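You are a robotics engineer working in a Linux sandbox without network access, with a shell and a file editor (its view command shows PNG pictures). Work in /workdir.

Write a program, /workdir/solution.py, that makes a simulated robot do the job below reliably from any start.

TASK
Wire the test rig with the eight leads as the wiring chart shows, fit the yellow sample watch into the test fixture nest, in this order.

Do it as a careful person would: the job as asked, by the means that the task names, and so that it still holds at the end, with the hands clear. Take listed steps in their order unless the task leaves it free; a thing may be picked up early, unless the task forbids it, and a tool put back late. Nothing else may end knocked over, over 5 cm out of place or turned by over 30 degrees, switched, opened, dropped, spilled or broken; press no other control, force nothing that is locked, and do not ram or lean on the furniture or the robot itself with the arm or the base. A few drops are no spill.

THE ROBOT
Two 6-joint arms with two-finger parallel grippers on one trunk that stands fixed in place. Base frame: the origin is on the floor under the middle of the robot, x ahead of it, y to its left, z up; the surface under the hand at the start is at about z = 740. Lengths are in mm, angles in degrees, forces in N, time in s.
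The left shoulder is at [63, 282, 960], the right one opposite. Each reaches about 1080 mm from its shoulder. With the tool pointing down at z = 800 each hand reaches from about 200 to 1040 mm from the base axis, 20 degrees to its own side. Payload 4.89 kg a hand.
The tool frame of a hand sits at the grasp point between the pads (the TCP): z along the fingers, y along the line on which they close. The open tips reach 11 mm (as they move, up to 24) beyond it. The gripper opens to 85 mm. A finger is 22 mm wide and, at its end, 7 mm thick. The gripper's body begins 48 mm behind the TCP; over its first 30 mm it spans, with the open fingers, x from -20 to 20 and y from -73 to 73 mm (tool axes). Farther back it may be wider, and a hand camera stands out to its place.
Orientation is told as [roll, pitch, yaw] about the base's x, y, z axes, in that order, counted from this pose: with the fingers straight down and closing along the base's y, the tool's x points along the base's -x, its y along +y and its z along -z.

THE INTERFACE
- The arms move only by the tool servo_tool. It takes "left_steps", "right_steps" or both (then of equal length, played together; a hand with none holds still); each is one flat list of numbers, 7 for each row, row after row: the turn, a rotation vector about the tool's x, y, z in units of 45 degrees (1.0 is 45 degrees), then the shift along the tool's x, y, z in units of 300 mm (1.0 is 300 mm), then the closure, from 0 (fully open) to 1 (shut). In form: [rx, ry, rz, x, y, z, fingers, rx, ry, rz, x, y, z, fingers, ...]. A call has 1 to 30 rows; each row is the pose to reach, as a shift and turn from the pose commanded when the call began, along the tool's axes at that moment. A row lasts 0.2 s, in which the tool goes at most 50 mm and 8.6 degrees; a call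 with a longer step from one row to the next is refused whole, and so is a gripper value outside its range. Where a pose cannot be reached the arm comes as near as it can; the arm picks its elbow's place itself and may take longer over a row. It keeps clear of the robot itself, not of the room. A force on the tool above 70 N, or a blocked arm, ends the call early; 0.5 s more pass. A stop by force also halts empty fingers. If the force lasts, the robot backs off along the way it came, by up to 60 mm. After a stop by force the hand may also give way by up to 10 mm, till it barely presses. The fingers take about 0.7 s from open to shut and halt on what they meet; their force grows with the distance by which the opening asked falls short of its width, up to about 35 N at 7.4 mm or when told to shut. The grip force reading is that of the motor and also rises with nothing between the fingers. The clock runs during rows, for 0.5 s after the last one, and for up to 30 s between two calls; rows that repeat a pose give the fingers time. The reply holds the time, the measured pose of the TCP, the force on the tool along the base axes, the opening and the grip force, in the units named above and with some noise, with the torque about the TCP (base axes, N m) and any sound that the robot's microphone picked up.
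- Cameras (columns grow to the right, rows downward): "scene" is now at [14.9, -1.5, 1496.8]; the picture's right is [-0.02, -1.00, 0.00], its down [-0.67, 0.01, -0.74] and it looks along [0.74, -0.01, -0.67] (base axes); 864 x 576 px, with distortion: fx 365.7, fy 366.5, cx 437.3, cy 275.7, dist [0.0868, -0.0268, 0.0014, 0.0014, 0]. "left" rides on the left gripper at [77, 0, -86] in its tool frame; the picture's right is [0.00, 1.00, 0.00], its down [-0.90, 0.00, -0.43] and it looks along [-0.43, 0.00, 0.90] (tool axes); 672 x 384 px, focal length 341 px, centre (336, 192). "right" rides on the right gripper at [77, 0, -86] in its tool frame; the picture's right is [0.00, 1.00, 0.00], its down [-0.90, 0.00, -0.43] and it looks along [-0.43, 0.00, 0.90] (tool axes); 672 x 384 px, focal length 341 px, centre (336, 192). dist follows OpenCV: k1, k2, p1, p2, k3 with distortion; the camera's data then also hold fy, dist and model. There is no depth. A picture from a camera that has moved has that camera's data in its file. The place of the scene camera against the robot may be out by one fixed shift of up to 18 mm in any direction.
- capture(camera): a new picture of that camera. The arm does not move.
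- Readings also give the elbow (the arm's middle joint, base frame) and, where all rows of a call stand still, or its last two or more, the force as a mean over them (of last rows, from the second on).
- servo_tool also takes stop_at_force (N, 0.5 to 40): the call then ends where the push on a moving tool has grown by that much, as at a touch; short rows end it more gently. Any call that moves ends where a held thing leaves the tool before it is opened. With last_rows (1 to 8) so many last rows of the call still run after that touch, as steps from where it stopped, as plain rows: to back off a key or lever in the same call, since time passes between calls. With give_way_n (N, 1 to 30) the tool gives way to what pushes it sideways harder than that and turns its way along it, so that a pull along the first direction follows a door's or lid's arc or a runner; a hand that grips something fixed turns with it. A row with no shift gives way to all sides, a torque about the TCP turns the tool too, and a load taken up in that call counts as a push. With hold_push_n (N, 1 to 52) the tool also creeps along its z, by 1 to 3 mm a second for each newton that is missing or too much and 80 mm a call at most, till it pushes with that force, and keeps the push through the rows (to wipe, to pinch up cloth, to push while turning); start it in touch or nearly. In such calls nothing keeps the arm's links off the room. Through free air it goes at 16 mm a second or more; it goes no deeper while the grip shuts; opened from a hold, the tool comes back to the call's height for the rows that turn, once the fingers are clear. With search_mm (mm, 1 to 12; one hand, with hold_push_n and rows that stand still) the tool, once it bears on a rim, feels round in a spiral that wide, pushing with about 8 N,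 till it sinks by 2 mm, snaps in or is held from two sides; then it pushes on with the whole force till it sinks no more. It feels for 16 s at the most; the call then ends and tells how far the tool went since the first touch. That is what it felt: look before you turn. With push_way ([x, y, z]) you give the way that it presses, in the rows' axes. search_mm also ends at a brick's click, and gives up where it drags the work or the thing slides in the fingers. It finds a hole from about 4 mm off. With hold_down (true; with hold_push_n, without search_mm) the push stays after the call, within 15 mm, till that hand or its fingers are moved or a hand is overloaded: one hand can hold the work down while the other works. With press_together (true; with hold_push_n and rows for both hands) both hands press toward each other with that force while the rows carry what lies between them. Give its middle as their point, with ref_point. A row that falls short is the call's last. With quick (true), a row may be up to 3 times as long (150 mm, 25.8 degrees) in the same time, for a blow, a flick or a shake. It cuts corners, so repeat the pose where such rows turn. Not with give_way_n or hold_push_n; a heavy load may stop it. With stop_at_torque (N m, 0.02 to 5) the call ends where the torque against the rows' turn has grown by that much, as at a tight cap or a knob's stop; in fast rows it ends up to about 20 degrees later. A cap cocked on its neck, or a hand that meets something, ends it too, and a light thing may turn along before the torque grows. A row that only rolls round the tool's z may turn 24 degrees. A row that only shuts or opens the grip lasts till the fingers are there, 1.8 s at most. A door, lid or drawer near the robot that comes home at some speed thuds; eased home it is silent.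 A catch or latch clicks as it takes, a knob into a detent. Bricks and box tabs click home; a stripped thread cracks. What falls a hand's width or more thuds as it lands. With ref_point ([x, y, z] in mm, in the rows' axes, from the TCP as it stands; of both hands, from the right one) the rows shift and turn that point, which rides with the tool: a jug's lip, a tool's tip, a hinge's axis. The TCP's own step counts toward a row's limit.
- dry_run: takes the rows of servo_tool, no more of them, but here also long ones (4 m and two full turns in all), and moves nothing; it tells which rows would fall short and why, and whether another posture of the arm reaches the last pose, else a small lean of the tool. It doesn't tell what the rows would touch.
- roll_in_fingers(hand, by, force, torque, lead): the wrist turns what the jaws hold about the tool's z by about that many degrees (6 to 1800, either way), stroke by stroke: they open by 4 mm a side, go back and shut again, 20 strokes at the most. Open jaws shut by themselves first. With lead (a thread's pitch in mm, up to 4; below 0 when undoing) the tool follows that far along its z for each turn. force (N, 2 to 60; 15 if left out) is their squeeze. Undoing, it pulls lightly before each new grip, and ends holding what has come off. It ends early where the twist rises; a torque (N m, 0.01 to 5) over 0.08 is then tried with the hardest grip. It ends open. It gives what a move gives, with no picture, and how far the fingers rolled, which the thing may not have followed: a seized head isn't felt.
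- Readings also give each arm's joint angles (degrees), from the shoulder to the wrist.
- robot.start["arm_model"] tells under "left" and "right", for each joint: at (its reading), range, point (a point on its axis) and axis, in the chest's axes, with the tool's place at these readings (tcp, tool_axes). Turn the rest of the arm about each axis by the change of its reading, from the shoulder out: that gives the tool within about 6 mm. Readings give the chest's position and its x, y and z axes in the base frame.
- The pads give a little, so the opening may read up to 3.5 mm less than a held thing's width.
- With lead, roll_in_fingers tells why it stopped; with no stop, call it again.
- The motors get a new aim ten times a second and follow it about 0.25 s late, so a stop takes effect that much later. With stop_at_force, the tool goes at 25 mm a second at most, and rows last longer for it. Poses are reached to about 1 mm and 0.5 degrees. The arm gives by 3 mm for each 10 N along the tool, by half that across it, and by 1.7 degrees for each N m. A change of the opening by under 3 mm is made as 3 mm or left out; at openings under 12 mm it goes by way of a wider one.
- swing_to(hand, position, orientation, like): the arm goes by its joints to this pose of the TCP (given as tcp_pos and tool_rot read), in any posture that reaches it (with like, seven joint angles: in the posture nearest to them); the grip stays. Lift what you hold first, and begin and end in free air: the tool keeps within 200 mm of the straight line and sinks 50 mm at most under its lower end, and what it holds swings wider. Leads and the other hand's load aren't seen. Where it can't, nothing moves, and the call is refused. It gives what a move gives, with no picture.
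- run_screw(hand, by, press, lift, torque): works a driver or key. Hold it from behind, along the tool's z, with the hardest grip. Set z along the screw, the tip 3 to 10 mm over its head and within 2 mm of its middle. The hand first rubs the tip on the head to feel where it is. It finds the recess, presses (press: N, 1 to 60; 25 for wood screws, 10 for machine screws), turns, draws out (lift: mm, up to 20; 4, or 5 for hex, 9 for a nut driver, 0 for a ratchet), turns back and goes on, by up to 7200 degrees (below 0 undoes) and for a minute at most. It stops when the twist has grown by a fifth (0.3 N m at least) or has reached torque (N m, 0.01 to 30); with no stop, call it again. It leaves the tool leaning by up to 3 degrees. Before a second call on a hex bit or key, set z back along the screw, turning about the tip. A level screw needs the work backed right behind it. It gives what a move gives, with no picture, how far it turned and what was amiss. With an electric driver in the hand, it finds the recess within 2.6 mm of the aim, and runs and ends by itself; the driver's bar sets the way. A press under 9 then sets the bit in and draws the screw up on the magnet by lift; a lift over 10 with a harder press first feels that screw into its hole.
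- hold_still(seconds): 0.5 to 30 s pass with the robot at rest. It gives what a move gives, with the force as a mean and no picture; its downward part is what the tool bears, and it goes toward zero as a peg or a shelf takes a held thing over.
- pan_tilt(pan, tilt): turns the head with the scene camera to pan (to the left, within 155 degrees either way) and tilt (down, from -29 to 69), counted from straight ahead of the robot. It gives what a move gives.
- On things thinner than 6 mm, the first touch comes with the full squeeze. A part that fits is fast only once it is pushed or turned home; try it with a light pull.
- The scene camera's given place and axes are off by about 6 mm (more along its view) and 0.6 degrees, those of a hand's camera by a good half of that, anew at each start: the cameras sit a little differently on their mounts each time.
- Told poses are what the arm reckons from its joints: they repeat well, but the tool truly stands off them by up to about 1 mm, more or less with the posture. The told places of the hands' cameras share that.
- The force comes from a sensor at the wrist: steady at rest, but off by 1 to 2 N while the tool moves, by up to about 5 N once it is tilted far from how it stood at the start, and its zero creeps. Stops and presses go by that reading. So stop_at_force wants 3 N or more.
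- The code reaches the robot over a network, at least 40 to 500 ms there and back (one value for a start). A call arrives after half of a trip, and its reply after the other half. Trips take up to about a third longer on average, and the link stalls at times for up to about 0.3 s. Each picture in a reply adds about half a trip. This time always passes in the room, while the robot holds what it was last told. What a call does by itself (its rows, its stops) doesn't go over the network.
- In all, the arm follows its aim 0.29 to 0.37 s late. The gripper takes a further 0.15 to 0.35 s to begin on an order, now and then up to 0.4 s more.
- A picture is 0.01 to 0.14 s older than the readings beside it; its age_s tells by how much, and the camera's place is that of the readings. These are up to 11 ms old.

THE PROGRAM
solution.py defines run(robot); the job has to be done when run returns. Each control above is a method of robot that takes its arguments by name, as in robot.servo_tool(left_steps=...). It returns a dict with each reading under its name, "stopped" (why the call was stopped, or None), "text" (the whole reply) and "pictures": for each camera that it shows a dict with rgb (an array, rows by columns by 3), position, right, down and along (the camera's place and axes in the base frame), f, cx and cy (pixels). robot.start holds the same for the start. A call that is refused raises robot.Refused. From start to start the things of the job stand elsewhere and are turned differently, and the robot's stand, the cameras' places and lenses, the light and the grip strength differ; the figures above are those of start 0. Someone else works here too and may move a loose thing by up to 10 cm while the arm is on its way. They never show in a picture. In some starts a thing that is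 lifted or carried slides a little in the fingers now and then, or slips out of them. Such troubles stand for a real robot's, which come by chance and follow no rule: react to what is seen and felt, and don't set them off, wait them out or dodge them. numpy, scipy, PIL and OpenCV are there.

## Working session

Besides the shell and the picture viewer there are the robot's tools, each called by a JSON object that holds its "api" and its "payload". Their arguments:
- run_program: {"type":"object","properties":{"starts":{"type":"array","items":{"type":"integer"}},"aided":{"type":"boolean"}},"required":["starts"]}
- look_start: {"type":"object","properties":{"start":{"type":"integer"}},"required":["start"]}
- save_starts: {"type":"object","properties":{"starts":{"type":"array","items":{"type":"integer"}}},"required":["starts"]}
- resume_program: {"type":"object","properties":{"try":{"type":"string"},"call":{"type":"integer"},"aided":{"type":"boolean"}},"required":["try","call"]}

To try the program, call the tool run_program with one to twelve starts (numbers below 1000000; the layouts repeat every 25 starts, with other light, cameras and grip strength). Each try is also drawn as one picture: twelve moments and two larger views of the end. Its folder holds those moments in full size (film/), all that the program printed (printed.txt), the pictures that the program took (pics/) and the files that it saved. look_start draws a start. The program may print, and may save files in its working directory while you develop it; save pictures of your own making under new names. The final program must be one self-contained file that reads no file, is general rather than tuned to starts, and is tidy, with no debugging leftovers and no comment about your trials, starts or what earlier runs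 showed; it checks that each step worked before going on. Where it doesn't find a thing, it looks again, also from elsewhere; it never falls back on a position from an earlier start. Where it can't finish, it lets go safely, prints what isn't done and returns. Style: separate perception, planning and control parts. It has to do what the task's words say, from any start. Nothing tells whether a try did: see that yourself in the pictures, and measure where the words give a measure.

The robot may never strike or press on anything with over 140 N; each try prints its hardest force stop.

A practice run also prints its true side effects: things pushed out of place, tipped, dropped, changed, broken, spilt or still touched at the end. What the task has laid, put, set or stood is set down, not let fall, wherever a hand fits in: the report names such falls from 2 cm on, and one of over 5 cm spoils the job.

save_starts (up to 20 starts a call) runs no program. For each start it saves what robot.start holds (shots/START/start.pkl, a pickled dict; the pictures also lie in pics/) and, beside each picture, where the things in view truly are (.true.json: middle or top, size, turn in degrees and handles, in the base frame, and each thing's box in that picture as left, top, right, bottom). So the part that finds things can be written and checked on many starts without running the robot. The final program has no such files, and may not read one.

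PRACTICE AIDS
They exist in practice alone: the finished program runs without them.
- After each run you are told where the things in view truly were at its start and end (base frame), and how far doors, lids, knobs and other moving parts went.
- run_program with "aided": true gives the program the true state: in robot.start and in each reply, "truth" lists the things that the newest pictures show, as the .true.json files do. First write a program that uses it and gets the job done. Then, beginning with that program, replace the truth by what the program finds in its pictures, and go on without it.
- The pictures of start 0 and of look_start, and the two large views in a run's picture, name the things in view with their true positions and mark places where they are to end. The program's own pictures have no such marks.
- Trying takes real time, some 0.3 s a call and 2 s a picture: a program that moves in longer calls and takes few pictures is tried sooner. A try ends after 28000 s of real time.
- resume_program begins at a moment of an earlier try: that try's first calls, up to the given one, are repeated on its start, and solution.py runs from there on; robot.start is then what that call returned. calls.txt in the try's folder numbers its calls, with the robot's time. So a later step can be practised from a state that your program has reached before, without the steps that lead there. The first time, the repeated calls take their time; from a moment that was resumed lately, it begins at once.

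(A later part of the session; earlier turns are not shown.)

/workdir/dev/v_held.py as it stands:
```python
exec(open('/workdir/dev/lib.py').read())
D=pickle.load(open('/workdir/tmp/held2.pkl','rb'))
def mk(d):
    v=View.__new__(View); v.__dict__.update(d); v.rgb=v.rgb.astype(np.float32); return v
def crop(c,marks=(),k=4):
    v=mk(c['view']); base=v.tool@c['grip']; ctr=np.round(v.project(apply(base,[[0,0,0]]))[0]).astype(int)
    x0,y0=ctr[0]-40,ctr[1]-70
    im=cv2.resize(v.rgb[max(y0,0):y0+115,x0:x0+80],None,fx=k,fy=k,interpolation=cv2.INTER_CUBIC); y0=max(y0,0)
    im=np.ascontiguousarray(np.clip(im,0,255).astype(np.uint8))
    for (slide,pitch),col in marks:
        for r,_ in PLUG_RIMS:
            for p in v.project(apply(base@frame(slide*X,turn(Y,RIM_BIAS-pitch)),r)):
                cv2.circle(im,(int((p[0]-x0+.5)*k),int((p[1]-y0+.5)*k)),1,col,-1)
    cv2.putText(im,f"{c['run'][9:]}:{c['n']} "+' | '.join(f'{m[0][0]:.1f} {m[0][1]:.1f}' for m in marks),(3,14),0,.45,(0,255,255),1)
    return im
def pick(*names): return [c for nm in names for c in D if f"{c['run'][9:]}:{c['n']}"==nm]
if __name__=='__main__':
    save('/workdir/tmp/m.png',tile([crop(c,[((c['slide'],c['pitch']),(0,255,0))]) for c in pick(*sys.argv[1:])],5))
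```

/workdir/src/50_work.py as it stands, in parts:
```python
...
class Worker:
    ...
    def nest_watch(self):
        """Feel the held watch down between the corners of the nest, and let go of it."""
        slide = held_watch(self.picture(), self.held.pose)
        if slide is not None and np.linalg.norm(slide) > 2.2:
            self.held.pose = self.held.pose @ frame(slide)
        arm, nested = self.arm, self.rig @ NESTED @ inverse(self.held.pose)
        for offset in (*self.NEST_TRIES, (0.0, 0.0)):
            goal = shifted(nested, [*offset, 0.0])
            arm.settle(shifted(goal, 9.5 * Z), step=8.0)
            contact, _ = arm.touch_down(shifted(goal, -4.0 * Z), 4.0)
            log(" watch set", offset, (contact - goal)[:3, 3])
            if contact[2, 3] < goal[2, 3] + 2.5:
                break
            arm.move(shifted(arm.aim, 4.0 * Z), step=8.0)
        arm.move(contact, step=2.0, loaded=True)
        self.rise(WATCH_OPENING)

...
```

{"api": "run_program", "payload": {"starts": [75,76,77,78,79,80,81,82,83,84,85,86]}}

```text
start 75: the program ran to its end; ended at 1426 s after 624 calls; force stops 0; side effects: none; picture: runs/021_start75/film.png
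truly, at the start (base frame, mm): red lead middle [840.0, 303.0, 744.0]; red plug middle [753.0, 372.0, 747.0], turned -97.0 degrees; red plug middle [748.0, 329.0, 747.0], turned -97.0 degrees; black lead middle [763.0, 65.0, 743.0]; black plug middle [657.0, 88.0, 747.0], turned -91.0 degrees; black plug middle [656.0, 44.0, 747.0], turned -91.0 degrees; yellow lead middle [778.0, 366.0, 743.0]; yellow plug middle [675.0, 370.0, 747.0], turned -92.0 degrees; yellow plug middle [674.0, 326.0, 747.0], turned -92.0 degrees; orange lead middle [868.0, 170.0, 743.0]; orange plug middle [795.0, 175.0, 747.0], turned -86.0 degrees; orange plug middle [797.0, 131.0, 747.0], turned -86.0 degrees; blue lead middle [788.0, -214.0, 743.0]; blue plug middle [687.0, -169.0, 747.0], turned -103.0 degrees; blue plug middle [677.0, -212.0, 747.0], turned -103.0 degrees; white lead middle [797.0, -19.0, 743.0]
truly, at the end (base frame, mm): red lead middle [788.0, 356.0, 752.0]; red plug middle [886.0, 271.0, 770.0], turned 90.0 degrees; red plug middle [885.0, 422.0, 770.0], turned 91.0 degrees; black lead middle [808.0, 250.0, 754.0]; black plug middle [886.0, 119.0, 770.0], turned 89.0 degrees; black plug middle [886.0, 380.0, 770.0], turned 91.0 degrees; yellow lead middle [808.0, 203.0, 757.0]; yellow plug middle [886.0, 77.0, 770.0], turned 90.0 degrees; yellow plug middle [886.0, 338.0, 770.0], turned 91.0 degrees; orange lead middle [808.0, 185.0, 752.0]; orange plug middle [886.0, 161.0, 770.0], turned 90.0 degrees; orange plug middle [884.0, 229.0, 770.0], turned 90.0 degrees; blue lead middle [792.0, -61.0, 753.0]; blue plug middle [888.0, -159.0, 770.0], turned 90.0 degrees; blue plug middle [888.0, 35.0, 770.0], turned 90.0 degrees; white lead middle [791.0, -103.0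, 755.0]
All eight leads are wired and the watch is in its nest.

start 76: the program ran to its end; ended at 2005 s after 741 calls; force stops 0; side effects: none; picture: runs/021_start76/film.png
truly, at the start (base frame, mm): red lead middle [769.0, 302.0, 743.0]; red plug middle [677.0, 341.0, 747.0], turned -115.0 degrees; red plug middle [658.0, 301.0, 747.0], turned -115.0 degrees; black lead middle [844.0, 143.0, 743.0]; black plug middle [745.0, 169.0, 747.0], turned -79.0 degrees; black plug middle [753.0, 126.0, 747.0], turned -79.0 degrees; yellow lead middle [858.0, 403.0, 743.0]; yellow plug middle [786.0, 368.0, 747.0], turned -89.0 degrees; yellow plug middle [787.0, 324.0, 747.0], turned -89.0 degrees; orange lead middle [833.0, 243.0, 744.0]; orange plug middle [728.0, 265.0, 747.0], turned -72.0 degrees; orange plug middle [741.0, 223.0, 747.0], turned -72.0 degrees; blue lead middle [826.0, -151.0, 743.0]; blue plug middle [716.0, -128.0, 747.0], turned -83.0 degrees; blue plug middle [721.0, -172.0, 747.0], turned -83.0 degrees; white lead middle [844.0, 2.0, 744.0]
truly, at the end (base frame, mm): red lead middle [787.0, 388.0, 754.0]; red plug middle [885.0, 321.0, 770.0], turned 89.0 degrees; red plug middle [886.0, 472.0, 770.0], turned 90.0 degrees; black lead middle [809.0, 302.0, 753.0]; black plug middle [886.0, 169.0, 770.0], turned 89.0 degrees; black plug middle [886.0, 430.0, 770.0], turned 91.0 degrees; yellow lead middle [810.0, 254.0, 754.0]; yellow plug middle [885.0, 128.0, 770.0], turned 88.0 degrees; yellow plug middle [886.0, 388.0, 770.0], turned 90.0 degrees; orange lead middle [790.0, 270.0, 755.0]; orange plug middle [886.0, 211.0, 770.0], turned 90.0 degrees; orange plug middle [886.0, 279.0, 770.0], turned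 90.0 degrees; blue lead middle [795.0, -24.0, 759.0]; blue plug middle [888.0, 85.0, 770.0], turned -89.0 degrees; blue plug middle [888.0, -109.0, 770.0], turned -91.0 degrees; white lead middle [794.0, -63.0, 757.0]
All eight leads are wired and the watch is in its nest.

start 77: the program ran to its end; ended at 1748 s after 652 calls; force stops 0; side effects: none; picture: runs/021_start77/film.png
truly, at the start (base frame, mm): red lead middle [851.0, 226.0, 743.0]; red plug middle [766.0, 263.0, 747.0], turned -68.0 degrees; red plug middle [782.0, 223.0, 747.0], turned -68.0 degrees; black lead middle [775.0, 58.0, 743.0]; black plug middle [663.0, 50.0, 747.0], turned -53.0 degrees; black plug middle [690.0, 15.0, 747.0], turned -53.0 degrees; yellow lead middle [792.0, 327.0, 743.0]; yellow plug middle [698.0, 382.0, 747.0], turned -109.0 degrees; yellow plug middle [684.0, 341.0, 747.0], turned -109.0 degrees; orange lead middle [853.0, 125.0, 743.0]; orange plug middle [766.0, 121.0, 747.0], turned -69.0 degrees; orange plug middle [781.0, 80.0, 747.0], turned -69.0 degrees; blue lead middle [839.0, -253.0, 743.0]; blue plug middle [731.0, -246.0, 747.0], turned -73.0 degrees; blue plug middle [744.0, -288.0, 747.0], turned -73.0 degrees; white lead middle [859.0, -64.0, 743.0]
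truly, at the end (base frame, mm): red lead middle [809.0, 315.0, 753.0]; red plug middle [886.0, 221.0, 770.0], turned 90.0 degrees; red plug middle [886.0, 372.0, 770.0], turned 90.0 degrees; black lead middle [809.0, 204.0, 756.0]; black plug middle [886.0, 69.0, 770.0], turned 90.0 degrees; black plug middle [885.0, 330.0, 770.0], turned 91.0 degrees; yellow lead middle [808.0, 157.0, 754.0]; yellow plug middle [886.0, 27.0, 770.0], turned 89.0 degrees; yellow plug middle [886.0, 288.0, 770.0], turned 90.0 degrees; orange lead middle [801.0, 145.0, 752.0]; orange plug middle [886.0, 111.0, 770.0], turned 90.0 degrees; orange plug middle [885.0, 179.0, 770.0], turned 90.0 degrees; blue lead middle [793.0, -106.0, 752.0]; blue plug middle [888.0, -209.0, 770.0], turned 90.0 degrees; blue plug middle [888.0, -15.0, 770.0], turned 91.0 degrees; white lead middle [800.0, -155.0, 750.0]
All eight leads are wired and the watch is in its nest.

start 78: the program ran to its end; ended at 1807 s after 659 calls; force stops 0; side effects: none; picture: runs/021_start78/film.png
truly, at the start (base frame, mm): red lead middle [861.0, 259.0, 758.0]; red plug middle [781.0, 212.0, 747.0], turned -67.0 degrees; red plug middle [798.0, 172.0, 747.0], turned -67.0 degrees; black lead middle [865.0, -16.0, 751.0]; black plug middle [784.0, -18.0, 747.0], turned -70.0 degrees; black plug middle [799.0, -60.0, 747.0], turned -70.0 degrees; yellow lead middle [800.0, 300.0, 743.0]; yellow plug middle [691.0, 306.0, 747.0], turned -82.0 degrees; yellow plug middle [697.0, 263.0, 747.0], turned -82.0 degrees; orange lead middle [825.0, 120.0, 743.0]; orange plug middle [724.0, 79.0, 747.0], turned -56.0 degrees; orange plug middle [748.0, 43.0, 747.0], turned -56.0 degrees;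 blue lead middle [778.0, -372.0, 743.0]; blue plug middle [696.0, -297.0, 747.0], turned -121.0 degrees; blue plug middle [673.0, -335.0, 747.0], turned -121.0 degrees; white lead middle [779.0, -71.0, 743.0]
truly, at the end (base frame, mm): red lead middle [805.0, 213.0, 768.0]; red plug middle [886.0, 171.0, 770.0], turned 90.0 degrees; red plug middle [885.0, 322.0, 770.0], turned 91.0 degrees; black lead middle [808.0, 154.0, 763.0]; black plug middle [886.0, 19.0, 770.0], turned 90.0 degrees; black plug middle [886.0, 280.0, 770.0], turned 91.0 degrees; yellow lead middle [808.0, 105.0, 759.0]; yellow plug middle [885.0, -23.0, 770.0], turned 90.0 degrees; yellow plug middle [886.0, 238.0, 770.0], turned 90.0 degrees; orange lead middle [782.0, 101.0, 753.0]; orange plug middle [886.0, 61.0, 770.0], turned 90.0 degrees; orange plug middle [885.0, 129.0, 770.0], turned 90.0 degrees; blue lead middle [792.0, -161.0, 754.0]; blue plug middle [888.0, -259.0, 770.0], turned 90.0 degrees; blue plug middle [887.0, -65.0, 770.0], turned 90.0 degrees; white lead middle [791.0, -203.0, 754.0]
All eight leads are wired and the watch is in its nest.

start 79: the program ran to its end; ended at 1669 s after 679 calls; force stops 0; side effects: none; picture: runs/021_start79/film.png
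truly, at the start (base frame, mm): red lead middle [851.0, 233.0, 743.0]; red plug middle [758.0, 261.0, 747.0], turned -88.0 degrees; red plug middle [759.0, 217.0, 747.0], turned -88.0 degrees; black lead middle [805.0, 91.0, 743.0]; black plug middle [702.0, 58.0, 747.0], turned -61.0 degrees; black plug middle [723.0, 19.0, 747.0], turned -61.0 degrees; yellow lead middle [840.0, 330.0, 743.0]; yellow plug middle [753.0, 347.0, 747.0], turned -106.0 degrees; yellow plug middle [741.0, 304.0, 747.0], turned -106.0 degrees; orange lead middle [849.0, 157.0, 746.0]; orange plug middle [757.0, 185.0, 747.0], turned -94.0 degrees; orange plug middle [754.0, 141.0, 747.0], turned -94.0 degrees; blue lead middle [870.0, -277.0, 776.0]; blue plug middle [788.0, -236.0, 747.0], turned -103.0 degrees; blue plug middle [777.0, -279.0, 747.0], turned -103.0 degrees; white lead middle [814.0, -57.0, 743.0]
truly, at the end (base frame, mm): red lead middle [793.0, 300.0, 753.0]; red plug middle [886.0, 221.0, 770.0], turned 90.0 degrees; red plug middle [886.0, 372.0, 770.0], turned 90.0 degrees; black lead middle [808.0, 199.0, 755.0]; black plug middle [886.0, 69.0, 770.0], turned 89.0 degrees; black plug middle [886.0, 330.0, 770.0], turned 91.0 degrees; yellow lead middle [815.0, 151.0, 754.0]; yellow plug middle [886.0, 27.0, 770.0], turned 89.0 degrees; yellow plug middle [885.0, 287.0, 770.0], turned 92.0 degrees; orange lead middle [790.0, 144.0, 755.0]; orange plug middle [885.0, 111.0, 770.0], turned 90.0 degrees; orange plug middle [885.0, 179.0, 770.0], turned 90.0 degrees; blue lead middle [795.0, -112.0, 750.0]; blue plug middle [888.0, -209.0, 770.0], turned 90.0 degrees; blue plug middle [887.0, -15.0, 770.0], turned 90.0 degrees; white lead middle [791.0, -154.0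, 754.0]
All eight leads are wired and the watch is in its nest.

start 80: the program ran to its end; ended at 1524 s after 647 calls; force stops 0; side effects: none; picture: runs/021_start80/film.png
truly, at the start (base frame, mm): red lead middle [845.0, 215.0, 743.0]; red plug middle [777.0, 221.0, 747.0], turned -122.0 degrees; red plug middle [754.0, 183.0, 747.0], turned -122.0 degrees; black lead middle [860.0, 33.0, 748.0]; black plug middle [801.0, 42.0, 747.0], turned -115.0 degrees; black plug middle [782.0, 2.0, 747.0], turned -115.0 degrees; yellow lead middle [778.0, 343.0, 743.0]; yellow plug middle [674.0, 373.0, 747.0], turned -94.0 degrees; yellow plug middle [670.0, 329.0, 747.0], turned -94.0 degrees; orange lead middle [816.0, 136.0, 743.0]; orange plug middle [707.0, 138.0, 747.0], turned -80.0 degrees; orange plug middle [715.0, 95.0, 747.0], turned -80.0 degrees; blue lead middle [837.0, -263.0, 743.0]; blue plug middle [736.0, -243.0, 747.0], turned -96.0 degrees; blue plug middle [731.0, -287.0, 747.0], turned -96.0 degrees; white lead middle [858.0, -66.0, 746.0]
truly, at the end (base frame, mm): red lead middle [804.0, 272.0, 755.0]; red plug middle [886.0, 221.0, 770.0], turned 89.0 degrees; red plug middle [884.0, 372.0, 770.0], turned 90.0 degrees; black lead middle [817.0, 201.0, 758.0]; black plug middle [885.0, 70.0, 770.0], turned 88.0 degrees; black plug middle [886.0, 330.0, 770.0], turned 91.0 degrees; yellow lead middle [808.0, 159.0, 754.0]; yellow plug middle [886.0, 28.0, 770.0], turned 88.0 degrees; yellow plug middle [886.0, 288.0, 770.0], turned 91.0 degrees; orange lead middle [782.0, 141.0, 753.0]; orange plug middle [886.0, 111.0, 770.0], turned 90.0 degrees; orange plug middle [886.0, 179.0, 770.0], turned 90.0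 degrees; blue lead middle [793.0, -115.0, 752.0]; blue plug middle [888.0, -209.0, 770.0], turned 90.0 degrees; blue plug middle [888.0, -15.0, 770.0], turned 91.0 degrees; white lead middle [802.0, -147.0, 751.0]
All eight leads are wired and the watch is in its nest.

start 81: the program ran to its end; ended at 1804 s after 714 calls; force stops 0; side effects: none; picture: runs/021_start81/film.png
truly, at the start (base frame, mm): red lead middle [811.0, 157.0, 743.0]; red plug middle [703.0, 147.0, 747.0], turned -73.0 degrees; red plug middle [716.0, 105.0, 747.0], turned -73.0 degrees; black lead middle [835.0, -77.0, 743.0]; black plug middle [752.0, -41.0, 747.0], turned -122.0 degrees; black plug middle [729.0, -79.0, 747.0], turned -122.0 degrees; yellow lead middle [840.0, 240.0, 743.0]; yellow plug middle [758.0, 234.0, 747.0], turned -91.0 degrees; yellow plug middle [757.0, 190.0, 747.0], turned -91.0 degrees; orange lead middle [858.0, 29.0, 746.0]; orange plug middle [790.0, 54.0, 747.0], turned -108.0 degrees; orange plug middle [776.0, 12.0, 747.0], turned -108.0 degrees; blue lead middle [839.0, -343.0, 743.0]; blue plug middle [733.0, -327.0, 747.0], turned -67.0 degrees; blue plug middle [750.0, -368.0, 747.0], turned -67.0 degrees; white lead middle [844.0, -158.0, 743.0]
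truly, at the end (base frame, mm): red lead middle [787.0, 195.0, 753.0]; red plug middle [886.0, 121.0, 770.0], turned 89.0 degrees; red plug middle [886.0, 272.0, 770.0], turned 90.0 degrees; black lead middle [808.0, 98.0, 756.0]; black plug middle [886.0, -31.0, 770.0], turned 90.0 degrees; black plug middle [886.0, 230.0, 770.0], turned 91.0 degrees; yellow lead middle [818.0, 51.0, 761.0]; yellow plug middle [886.0, -73.0, 770.0], turned 89.0 degrees; yellow plug middle [886.0, 188.0, 770.0], turned 90.0 degrees; orange lead middle [810.0, 30.0, 754.0]; orange plug middle [886.0, 11.0, 770.0], turned 90.0 degrees; orange plug middle [886.0, 79.0, 770.0], turned 90.0 degrees; blue lead middle [793.0, -204.0, 753.0]; blue plug middle [888.0, -309.0, 770.0], turned 90.0 degrees; blue plug middle [887.0, -115.0, 770.0], turned 90.0 degrees; white lead middle [798.0, -238.0, 753.0]
All eight leads are wired and the watch is in its nest.

start 82: the program ran to its end; ended at 1487 s after 645 calls; force stops 0; side effects: none; picture: runs/021_start82/film.png
truly, at the start (base frame, mm): red lead middle [844.0, 171.0, 743.0]; red plug middle [748.0, 189.0, 747.0], turned -94.0 degrees; red plug middle [744.0, 145.0, 747.0], turned -94.0 degrees; black lead middle [840.0, 7.0, 744.0]; black plug middle [737.0, 10.0, 747.0], turned -80.0 degrees; black plug middle [745.0, -33.0, 747.0], turned -80.0 degrees; yellow lead middle [791.0, 325.0, 743.0]; yellow plug middle [682.0, 306.0, 747.0], turned -63.0 degrees; yellow plug middle [702.0, 267.0, 747.0], turned -63.0 degrees; orange lead middle [759.0, 16.0, 743.0]; orange plug middle [651.0, 28.0, 747.0], turned -85.0 degrees; orange plug middle [655.0, -16.0, 747.0], turned -85.0 degrees; blue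 lead middle [870.0, -314.0, 743.0]; blue plug middle [806.0, -359.0, 747.0], turned -81.0 degrees; blue plug middle [813.0, -403.0, 747.0], turned -81.0 degrees; white lead middle [820.0, -157.0, 743.0]
truly, at the end (base frame, mm): red lead middle [789.0, 241.0, 752.0]; red plug middle [885.0, 171.0, 770.0], turned 89.0 degrees; red plug middle [885.0, 322.0, 770.0], turned 91.0 degrees; black lead middle [807.0, 151.0, 753.0]; black plug middle [885.0, 19.0, 770.0], turned 89.0 degrees; black plug middle [886.0, 280.0, 770.0], turned 90.0 degrees; yellow lead middle [808.0, 108.0, 754.0]; yellow plug middle [886.0, -23.0, 770.0], turned 89.0 degrees; yellow plug middle [886.0, 238.0, 770.0], turned 90.0 degrees; orange lead middle [781.0, 91.0, 754.0]; orange plug middle [886.0, 61.0, 770.0], turned 90.0 degrees; orange plug middle [884.0, 129.0, 770.0], turned 90.0 degrees; blue lead middle [796.0, -176.0, 754.0]; blue plug middle [888.0, -259.0, 770.0], turned 89.0 degrees; blue plug middle [888.0, -65.0, 770.0], turned 90.0 degrees; white lead middle [791.0, -202.0, 753.0]
All eight leads are wired and the watch is in its nest.

start 83: the program ran to its end; ended at 1578 s after 659 calls; force stops 0; side effects: none; picture: runs/021_start83/film.png
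truly, at the start (base frame, mm): red lead middle [848.0, 228.0, 743.0]; red plug middle [749.0, 237.0, 747.0], turned -77.0 degrees; red plug middle [759.0, 194.0, 747.0], turned -77.0 degrees; black lead middle [852.0, 28.0, 744.0]; black plug middle [770.0, 78.0, 747.0], turned -108.0 degrees; black plug middle [757.0, 36.0, 747.0], turned -108.0 degrees; yellow lead middle [766.0, 269.0, 743.0]; yellow plug middle [679.0, 277.0, 747.0], turned -116.0 degrees; yellow plug middle [660.0, 238.0, 747.0], turned -116.0 degrees; orange lead middle [800.0, 138.0, 743.0]; orange plug middle [694.0, 163.0, 747.0], turned -92.0 degrees; orange plug middle [693.0, 119.0, 747.0], turned -92.0 degrees; blue lead middle [784.0, -273.0, 743.0]; blue plug middle [683.0, -229.0, 747.0], turned -102.0 degrees; blue plug middle [673.0, -272.0, 747.0], turned -102.0 degrees; white lead middle [770.0, -5.0, 743.0]
truly, at the end (base frame, mm): red lead middle [794.0, 313.0, 751.0]; red plug middle [886.0, 221.0, 770.0], turned 90.0 degrees; red plug middle [886.0, 372.0, 770.0], turned 91.0 degrees; black lead middle [810.0, 198.0, 752.0]; black plug middle [886.0, 70.0, 770.0], turned 88.0 degrees; black plug middle [885.0, 329.0, 770.0], turned 92.0 degrees; yellow lead middle [810.0, 152.0, 757.0]; yellow plug middle [886.0, 27.0, 770.0], turned 89.0 degrees; yellow plug middle [885.0, 288.0, 770.0], turned 91.0 degrees; orange lead middle [782.0, 138.0, 754.0]; orange plug middle [886.0, 111.0, 770.0], turned 90.0 degrees; orange plug middle [885.0, 179.0, 771.0], turned 91.0 degrees; blue lead middle [792.0, -112.0, 753.0]; blue plug middle [888.0, -209.0, 770.0], turned 90.0 degrees; blue plug middle [887.0, -15.0, 770.0], turned 90.0 degrees; white lead middle [792.0, -152.0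, 754.0]
All eight leads are wired and the watch is in its nest.

start 84: the program ran to its end; ended at 1422 s after 617 calls; force stops 0; side effects: none; picture: runs/021_start84/film.png
truly, at the start (base frame, mm): red lead middle [860.0, 227.0, 743.0]; red plug middle [790.0, 262.0, 747.0], turned -116.0 degrees; red plug middle [771.0, 223.0, 747.0], turned -116.0 degrees; black lead middle [854.0, 138.0, 747.0]; black plug middle [768.0, 173.0, 747.0], turned -98.0 degrees; black plug middle [761.0, 130.0, 747.0], turned -98.0 degrees; yellow lead middle [795.0, 383.0, 743.0]; yellow plug middle [685.0, 399.0, 747.0], turned -75.0 degrees; yellow plug middle [696.0, 357.0, 747.0], turned -75.0 degrees; orange lead middle [769.0, 45.0, 743.0]; orange plug middle [690.0, 121.0, 747.0], turned -122.0 degrees; orange plug middle [667.0, 83.0, 747.0], turned -122.0 degrees; blue lead middle [854.0, -265.0, 743.0]; blue plug middle [760.0, -252.0, 747.0], turned -89.0 degrees; blue plug middle [761.0, -296.0, 747.0], turned -89.0 degrees; white lead middle [846.0, -57.0, 743.0]
truly, at the end (base frame, mm): red lead middle [798.0, 288.0, 753.0]; red plug middle [886.0, 221.0, 770.0], turned 89.0 degrees; red plug middle [886.0, 372.0, 770.0], turned 90.0 degrees; black lead middle [811.0, 198.0, 752.0]; black plug middle [885.0, 69.0, 770.0], turned 89.0 degrees; black plug middle [884.0, 330.0, 770.0], turned 91.0 degrees; yellow lead middle [808.0, 159.0, 754.0]; yellow plug middle [886.0, 27.0, 770.0], turned 90.0 degrees; yellow plug middle [886.0, 288.0, 770.0], turned 90.0 degrees; orange lead middle [781.0, 140.0, 754.0]; orange plug middle [886.0, 111.0, 770.0], turned 90.0 degrees; orange plug middle [886.0, 179.0, 770.0], turned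 90.0 degrees; blue lead middle [797.0, -117.0, 753.0]; blue plug middle [888.0, -209.0, 770.0], turned 90.0 degrees; blue plug middle [887.0, -15.0, 770.0], turned 91.0 degrees; white lead middle [800.0, -141.0, 750.0]
All eight leads are wired and the watch is in its nest.

start 85: the program ran to its end; ended at 1766 s after 665 calls; force stops 0; side effects: none; picture: runs/021_start85/film.png
truly, at the start (base frame, mm): red lead middle [852.0, 185.0, 743.0]; red plug middle [764.0, 224.0, 747.0], turned -98.0 degrees; red plug middle [757.0, 180.0, 747.0], turned -98.0 degrees; black lead middle [801.0, -34.0, 744.0]; black plug middle [699.0, -13.0, 747.0], turned -90.0 degrees; black plug middle [690.0, -54.0, 747.0], turned -91.0 degrees; yellow lead middle [786.0, 305.0, 743.0]; yellow plug middle [686.0, 349.0, 747.0], turned -72.0 degrees; yellow plug middle [700.0, 307.0, 747.0], turned -72.0 degrees; orange lead middle [793.0, 11.0, 744.0]; orange plug middle [726.0, 99.0, 747.0], turned -131.0 degrees; orange plug middle [701.0, 65.0, 747.0], turned -128.0 degrees; blue lead middle [854.0, -316.0, 743.0]; blue plug middle [767.0, -299.0, 747.0], turned -101.0 degrees; blue plug middle [758.0, -342.0, 747.0], turned -101.0 degrees; white lead middle [859.0, -117.0, 747.0]
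truly, at the end (base frame, mm): red lead middle [793.0, 244.0, 751.0]; red plug middle [886.0, 171.0, 770.0], turned 89.0 degrees; red plug middle [884.0, 322.0, 770.0], turned 90.0 degrees; black lead middle [807.0, 150.0, 762.0]; black plug middle [886.0, 280.0, 770.0], turned -90.0 degrees; black plug middle [886.0, 19.0, 770.0], turned -90.0 degrees; yellow lead middle [814.0, 114.0, 759.0]; yellow plug middle [886.0, -23.0, 770.0], turned 90.0 degrees; yellow plug middle [885.0, 238.0, 770.0], turned 91.0 degrees; orange lead middle [783.0, 87.0, 752.0]; orange plug middle [886.0, 61.0, 770.0], turned 90.0 degrees; orange plug middle [886.0, 129.0, 770.0], turned 90.0 degrees; blue lead middle [796.0, -168.0, 751.0]; blue plug middle [887.0, -259.0, 770.0], turned 90.0 degrees; blue plug middle [887.0, -65.0, 770.0], turned 91.0 degrees; white lead middle [799.0, -202.0, 751.0]
All eight leads are wired and the watch is in its nest.

start 86: the program ran to its end; ended at 1759 s after 645 calls; force stops 0; side effects: none; picture: runs/021_start86/film.png
truly, at the start (base frame, mm): red lead middle [872.0, 235.0, 743.0]; red plug middle [804.0, 229.0, 747.0], turned -80.0 degrees; red plug middle [811.0, 185.0, 747.0], turned -80.0 degrees; black lead middle [870.0, 12.0, 743.0]; black plug middle [811.0, -20.0, 747.0], turned -96.0 degrees; black plug middle [807.0, -64.0, 747.0], turned -96.0 degrees; yellow lead middle [832.0, 388.0, 743.0]; yellow plug middle [728.0, 411.0, 747.0], turned -59.0 degrees; yellow plug middle [751.0, 373.0, 747.0], turned -59.0 degrees; orange lead middle [762.0, 163.0, 743.0]; orange plug middle [653.0, 164.0, 747.0], turned -79.0 degrees; orange plug middle [662.0, 121.0, 747.0], turned -79.0 degrees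; blue lead middle [822.0, -210.0, 743.0]; blue plug middle [711.0, -219.0, 747.0], turned -73.0 degrees; blue plug middle [724.0, -261.0, 747.0], turned -73.0 degrees; white lead middle [774.0, -48.0, 743.0]
truly, at the end (base frame, mm): red lead middle [809.0, 290.0, 753.0]; red plug middle [886.0, 221.0, 770.0], turned 89.0 degrees; red plug middle [886.0, 372.0, 770.0], turned 90.0 degrees; black lead middle [813.0, 193.0, 761.0]; black plug middle [886.0, 69.0, 770.0], turned 89.0 degrees; black plug middle [885.0, 330.0, 770.0], turned 90.0 degrees; yellow lead middle [808.0, 162.0, 757.0]; yellow plug middle [886.0, 27.0, 770.0], turned 89.0 degrees; yellow plug middle [886.0, 288.0, 770.0], turned 90.0 degrees; orange lead middle [782.0, 143.0, 751.0]; orange plug middle [886.0, 111.0, 770.0], turned 90.0 degrees; orange plug middle [885.0, 179.0, 770.0], turned 90.0 degrees; blue lead middle [792.0, -111.0, 754.0]; blue plug middle [888.0, -209.0, 770.0], turned 90.0 degrees; blue plug middle [888.0, -15.0, 770.0], turned 90.0 degrees; white lead middle [793.0, -146.0, 753.0]
All eight leads are wired and the watch is in its nest.
```

```bash
cd /workdir && python3 dev/sum.py 021 12 && cat > dev/ends.py <<'EOF'
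# last picture of each try of a run (the watch in its nest), cropped
import sys,glob,cv2,numpy as np
ims=[]
for d in sorted(glob.glob(f'/workdir/runs/{sys.argv[1]}_start*'),key=lambda d:int(d.split('start')[1])):
    f=sorted(glob.glob(d+'/pics/*.png'),key=lambda f:int(f.split('/')[-1].split('_')[0]))[-1]
    im=np.ascontiguousarray(cv2.imread(f)[::-1,::-1][20:300,136:536]); cv2.putText(im,d.split('start')[1],(5,22),0,.7,(0,255,255),2); ims.append(im)
while len(ims)%4: ims.append(ims[0]*0)
cv2.imwrite('/workdir/tmp/m.png',np.vstack([np.hstack(ims[i:i+4]) for i in range(0,len(ims),4)]))
EOF
python3 dev/ends.py 021
```

```text
021_start75 167 pics 0 berths All eight leads are wired and the watch 
021_start76 203 pics 2 berths All eight leads are wired and the watch 
     [50] black>fixture bat- left 0.3 slide 1.3 pitch -5.5 0.35
     [66] orange>meter out left 0.3 slide 0.5 pitch 6.5 0.34
     [82] red>meter in left 0.0 poke (0.0, 1.8) depth 3.8 load
     [90] red>supply + left 0.0 poke (0.0, 1.8) depth 3.7 load
     [104] TROUBLE the fingers came down on something beside the white plug
     [111] TROUBLE the fingers came down on something beside the white plug
     [135] blue>logger data right 4.9 slide 0.3 pitch 17.0 0.22
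     [135] TROUBLE the blue plug sits badly in the fingers
021_start77 174 pics 1 berths All eight leads are wired and the watch 
     [59] yellow>fixture chg left 0.1 slide 1.4 pitch 4.5 0.38
021_start78 181 pics 2 berths All eight leads are wired and the watch 
021_start79 182 pics 1 berths All eight leads are wired and the watch 
     [130] orange>meter out left 1.5 slide 0.8 pitch 21.5 0.2
     [130] TROUBLE the orange plug sits badly in the fingers
021_start80 174 pics 1 berths All eight leads are wired and the watch 
021_start81 190 pics 2 berths All eight leads are wired and the watch 
     [42] TROUBLE the white plug lies out of reach
     [73] white>fixture clk right 1.2 slide 1.1 pitch -4.0 0.31
     [185] TROUBLE the fingers did not close on the watch
     [188] watch set (2.0, 0.0) [-0.1  0.  -0.9]
021_start82 174 pics 1 berths All eight leads are wired and the watch 
021_start83 181 pics 1 berths All eight leads are wired and the watch 
     [122] blue>logger data right 0.0 slide 0.1 pitch 4.0 0.22
     [129] TROUBLE the white plug lies out of reach
021_start84 167 pics 0 berths All eight leads are wired and the watch 
021_start85 181 pics 1 berths All eight leads are wired and the watch 
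     [145] TROUBLE the fingers came down on something beside the black plug
021_start86 174 pics 1 berths All eight leads are wired and the watch 
     [27] green>fixture mic right 0.3 slide 1.1 pitch 4.0 0.38
     [130] white>logger clk right 0.3 slide 1.3 pitch 5.0 0.36
     [138] white>fixture clk right 0.0 slide 1.3 pitch 5.5 0.34
```

View /workdir/tmp/m.png

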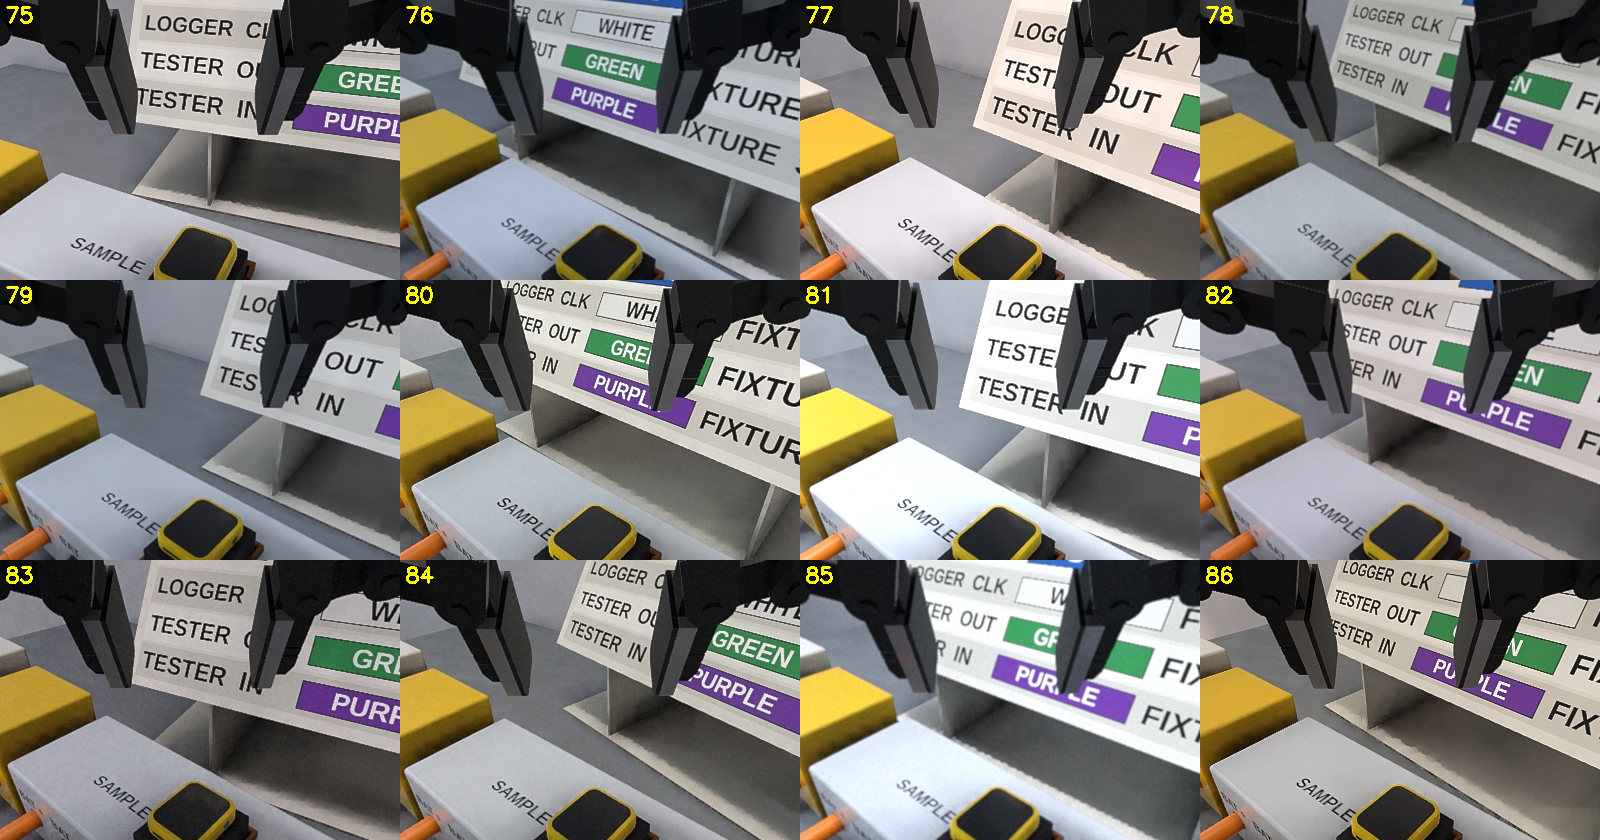

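```bash
cd /workdir && for s in 75 76 77 78 79 80 81 82 83 84 85 86; do echo -n "$s: "; grep "watch at" runs/021_start$s/log.txt | tail -1 | cut -c6-; done; grep -v "seating" runs/021_start81/log.txt | tail -32 | cut -c1-150; python3 dev/held_data2.py 021 >/dev/null; python3 dev/v_held.py 76:50 76:66 76:82 76:90 76:135 79:130 86:130 86:138 77:59 81:73; sed -i 's/\[20:300,136:536\]/[150:384,176:496]/' dev/ends.py
```

```text
75:  watch at (array([33. , -0.5, 67.8]), 0)
76:  watch at (array([33.2, -0.2, 67.8]), 0)
77:  watch at (array([32.9,  0.5, 68.8]), 0)
78:  watch at (array([32.5, -0.2, 68.3]), 0)
79:  watch at (array([33.3,  0. , 68.4]), 0)
80:  watch at (array([32.3,  0.5, 68.5]), 0)
81:  watch at (array([32.3,  0.6, 68.7]), 1)
82:  watch at (array([33.2,  0.3, 68.9]), 0)
83:  watch at (array([33.3,  0. , 68.8]), 0)
84:  watch at (array([33.2, -0.4, 68.8]), 0)
85:  watch at (array([32.7,  0.7, 68.1]), 1)
86:  watch at (array([33.4,  0.1, 68.1]), 0)
2077   pic r [ 709.9 -244.   934.7] 85.2
2079   pic r [ 712.  -114.2  934.3] 85.2
2080 survey right  gaps {} 16
2085   pic l [847.3 418.3 853.6] 45.2
2085 watch 0.96 [806.4 416.8 768.1]
2087   pic l [800.7 411.6 861.5] 45.2
2087 watch 0.95 [807.  417.2 768.1]
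2087  tilt [-1.5  0.3] 0.99
2087  watch at (array([-93.4, 532.2,  -0.7]), 91)
2093  watch down [ 0.4 -0.4  0.3]
2094  watch width 29.2 [0. 0. 0.]
2094 TROUBLE the fingers did not close on the watch
2100   pic l [846.3 417.7 853.3] 45.2
2100 watch 0.74 [895.5 436.6 768.1]
2102   pic l [889.8 430.9 862.8] 45.2
2102 watch 0.88 [895.5 436.9 768.1]
2102  tilt [-1.8  0.3] 0.98
2102  watch at (array([ -4.8, 552.1,  -1. ]), 65)
2107  watch down [-0.1 -0.2 -0.1]
2109  watch width 40.0 [0. 0. 0.]
2125   pic l [ 923.  -116.1  864.7] 40.0
2125  watch held [ 2.8 -0.1 -0.9] 0.51
2128   STOP stopped in row 6 (left hand): the force on the tool changed by as much as was asked; the c [ 920.8 -115.6  844.5] [1.8 0.4 0.4]
2129  watch set (0.0, 0.0) [ 0.8 -0.1  3.8]
2135   STOP stopped in row 7 (left hand): the force on the tool changed by as much as was asked; the c [ 921.9 -115.5  839.8] [ 0.8 -0.2  1.4]
2136  watch set (2.0, 0.0) [-0.1  0.  -0.9]
2144   pic r [ 941.5 -115.8  932.1] 45.2
2144 watch 0.7 [ 932.3 -114.   837.8]
2146   pic r [ 926.5 -119.1  932.4] 45.2
2147 watch 0.9 [ 932.2 -113.9  837.8]
2147  tilt [-1.8 -0.2] 0.94
2147  watch at (array([32.3,  0.6, 68.7]), 1)
```

View /workdir/tmp/m.png

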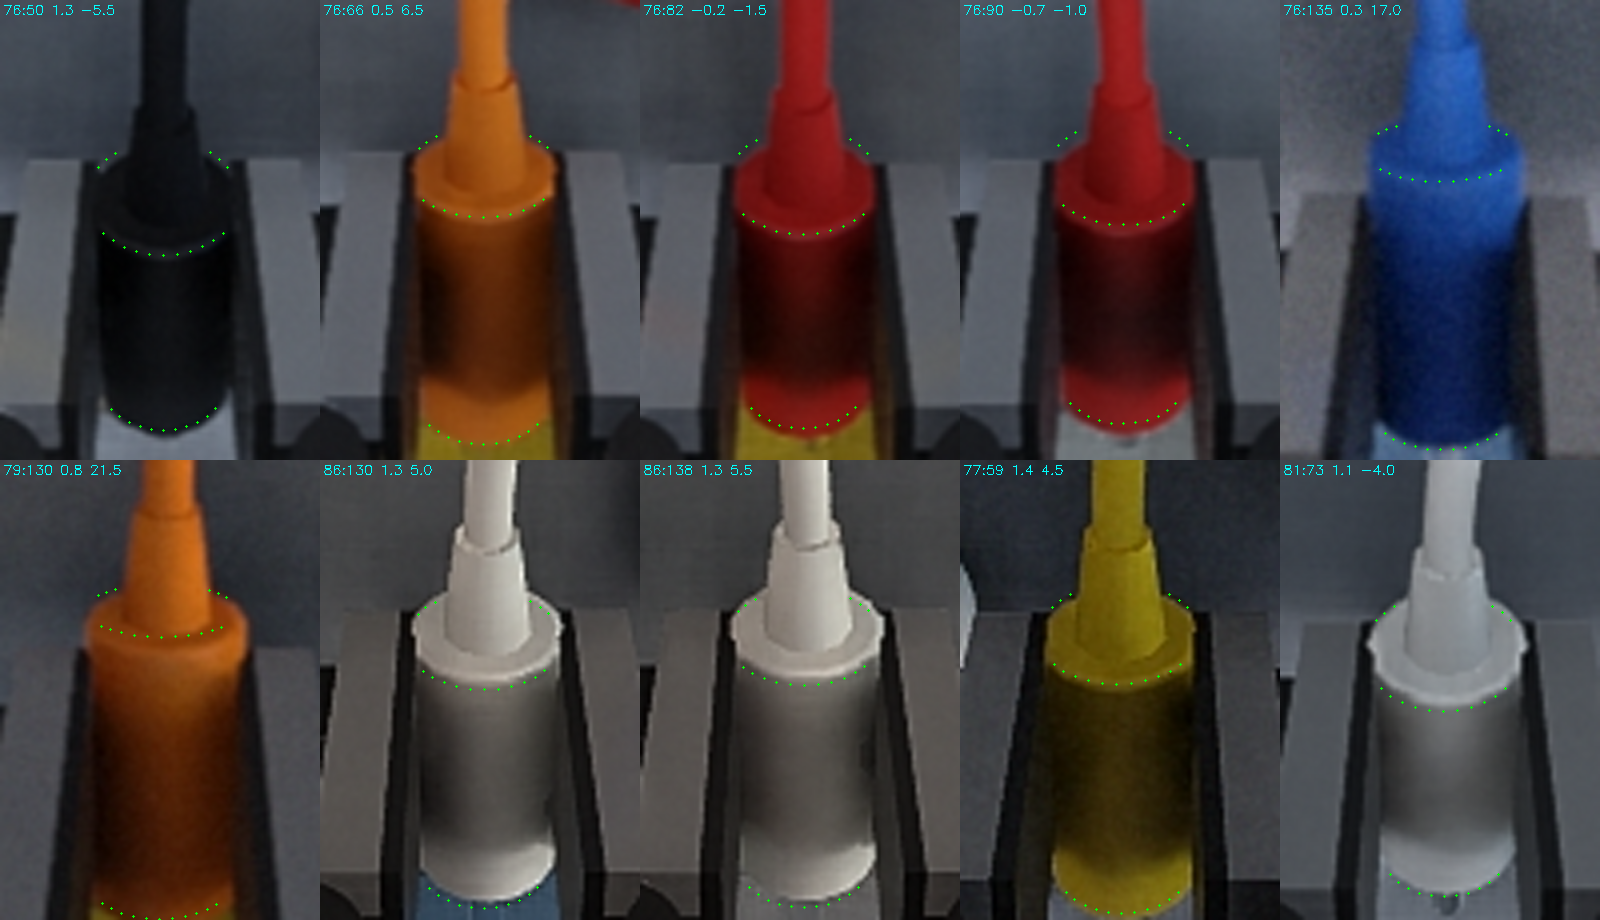

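```bash
cd /workdir && for r in 018 021; do echo $r; grep -h "watch held" runs/${r}_start*/log.txt | cut -c18- | tr '\n' ';'; echo; done; grep -h "watch set" runs/021_start*/log.txt | cut -c17- | tr '\n' ';'; echo; grep -h "push" runs/021_start*/log.txt | awk '{print $3}' | sort | uniq -c; grep -h "push" runs/021_start*/log.txt | sed 's/.*load \[ *//' | awk '{print $1}' | sort -n | sed -n '1,3p'; grep -h "thud\|left the tool" runs/021_start*/log.txt | cut -c1-120
```

```text
018
[ 1.   0.4 -1. ] 0.52;[ 0.7 -0.1 -0.8] 0.54;[ 0.4 -0.2 -0.5] 0.53;[ 0.9  0.4 -0.8] 0.53;[ 0.8 -0.5 -5.3] 0.45;[ 0.5 -0.2  0.1] 0.54;[ 0.7 -0.1 -0.4] 0.54;[ 1.7  0.2 -0.1] 0.56;[ 0.9  0.2 -0.2] 0.54;[ 0.6 -0.1 -0.3] 0.53;[ 2.  -0.  -1.3] 0.54;
021
[ 1.  -0.3 -1.1] 0.53;[ 1.3  0.1 -1.7] 0.53;[ 0.8  0.2 -0.4] 0.53;[ 1.3  0.3 -0.7] 0.54;[ 1.5  0.2 -0.9] 0.54;[ 1.3  0.2 -4.9] 0.53;[ 2.8 -0.1 -0.9] 0.51;[ 1.7 -0.  -1.2] 0.54;[ 1.3 -0.2 -1.3] 0.54;[ 0.8  0.1 -0.7] 0.53;[ 0.9 -0.2 -1.1] 0.54;[ 1.2  0.2 -1.7] 0.53;
(0.0, 0.0) [-0.4 -0.5 -0.3];(0.0, 0.0) [-0.6  0.1  0. ];(0.0, 0.0) [0.7 0.2 0.1];(0.0, 0.0) [-0.5  0.2  0.1];(0.0, 0.0) [ 0.6  0.3 -0.2];(0.0, 0.0) [ 0.2  0.4 -1.6];(0.0, 0.0) [ 0.8 -0.1  3.8];(2.0, 0.0) [-0.1  0.  -0.9];(0.0, 0.0) [0.2 0.4 0.4];(0.0, 0.0) [0.2 0.  0.6];(0.0, 0.0) [ 0.  -0.2  0.3];(0.0, 0.0) [-0.3  0.7 -0.2];(0.0, 0.0) [-0.1 -0.3  0.3];
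    221 0.0
-30.4
-28.
-27.7
```

```bash
cd /workdir && sed -i 's/np.linalg.norm(slide) > 2.2/np.linalg.norm(slide) > 3.0/' src/50_work.py && python3 dev/final.py && python3 -m py_compile solution.py && rm -rf __pycache__ && cp solution.py tmp/final_v1.py && grep -n "#" solution.py | grep -v "# -----" | cut -c1-150; sed -n '76,92p' solution.py; tail -22 solution.py; grep -n "log\b" solution.py
```

```text
2084 lines []
20:# What is known of the things
35:# The rig's frame sits in its middle socket: x into the boxes, y to the left, z up.
46:BOXES = (  # right side, left side and top
57:# A plug's frame sits in the middle of its body, with x toward the pin.
65:HANG_OFFSET = 65.0  # a lead hangs this far behind the plug by which it is held,
66:LEAD_HANG = 352.0  # and this far down
67:PAYING_OUT = (  # a lead's way from where its plug lands, and the heights at which the cord stays slack
69:LAID_LENGTH = 340.0  # from plug to plug when it lies loosely straight
71:# The watch is fixed on a black base; its frame sits in the middle of the glass.
87:# Geometry
171:# Perception: pictures
237:# Perception: colours and outlines
240:HUES = {  # from, to and the usual saturation, against the bench's grey
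407:# Perception: the rig
499:# Perception: plugs
525:PLUG_RIMS = (  # arcs that show of a held plug, and for those on its outline whether it lies up or down the picture
530:RIM_BIAS = 1.0  # the rims' bevels make a plug look pitched down by this much
691:# Perception: the watch
767:# Perception: the state of the bench
893:# Planning: what an arm can reach
953:# Planning: room for the hand
1009:# Planning: grasps of a plug
1108:# Planning: where to lay a lead
1232:# Planning: which lead comes next
1321:# Planning: the watch
1348:# Control: one arm
1475:# Control: handling plugs and the watch
1490:    CALIBRATION = (  # place in the rig's frame, heading, lean and bank of the left hand
1498:    WATCH_VIEWS = (  # headings and leans to choose from for each of two looks
1551:    # Plugs
1819:    # The watch
1901:# The job
WATCH_CORNER = 7.0

FULL_OPENING = 85.0
LOOK_OPENING = 45.0
WATCH_OPENING = 49.0
FINGER_HALF = 11.0
LIFT = 55.0
CAMERA_PLACE = np.array([77.0, 0.0, -86.0])


# ---------------------------------------------------------------------------
# Geometry
# ---------------------------------------------------------------------------

X, Y, Z = np.eye(3)
FINGERS_DOWN = np.diag([-1.0, 1.0, -1.0])


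    def undone(self):
        things = [f"the {colour} lead is not home in {socket}" for socket, colour in LEAD_OF.items()
                  if self.bench.gaps.get(socket, np.inf) > HOME_GAP]
        return things + ["the watch is not in its nest"] * (not self.nested)


def run(robot):
    job = Job(robot)
    try:
        job.prepare()
        job.wire()
        if job.bench.wired():
            job.fit_watch()
    except Trouble as trouble:
        print("Stopped:", trouble)
    try:
        job.finish()
    except Trouble as trouble:
        print("The hand could not be put away:", trouble)
    undone = job.undone()
    print("Not done: " + "; ".join(undone) if undone else "All eight leads are wired and the watch is in its nest.")
270:        self.shade, self.darkness = light / level, -np.log(np.clip(smooth.max(-1) / level, 0.06, 1.1))
624:    layers = np.dstack([np.log(cv2.GaussianBlur(view.rgb, (0, 0), 0.6) + 20.0), picture.relief(colour)])
```

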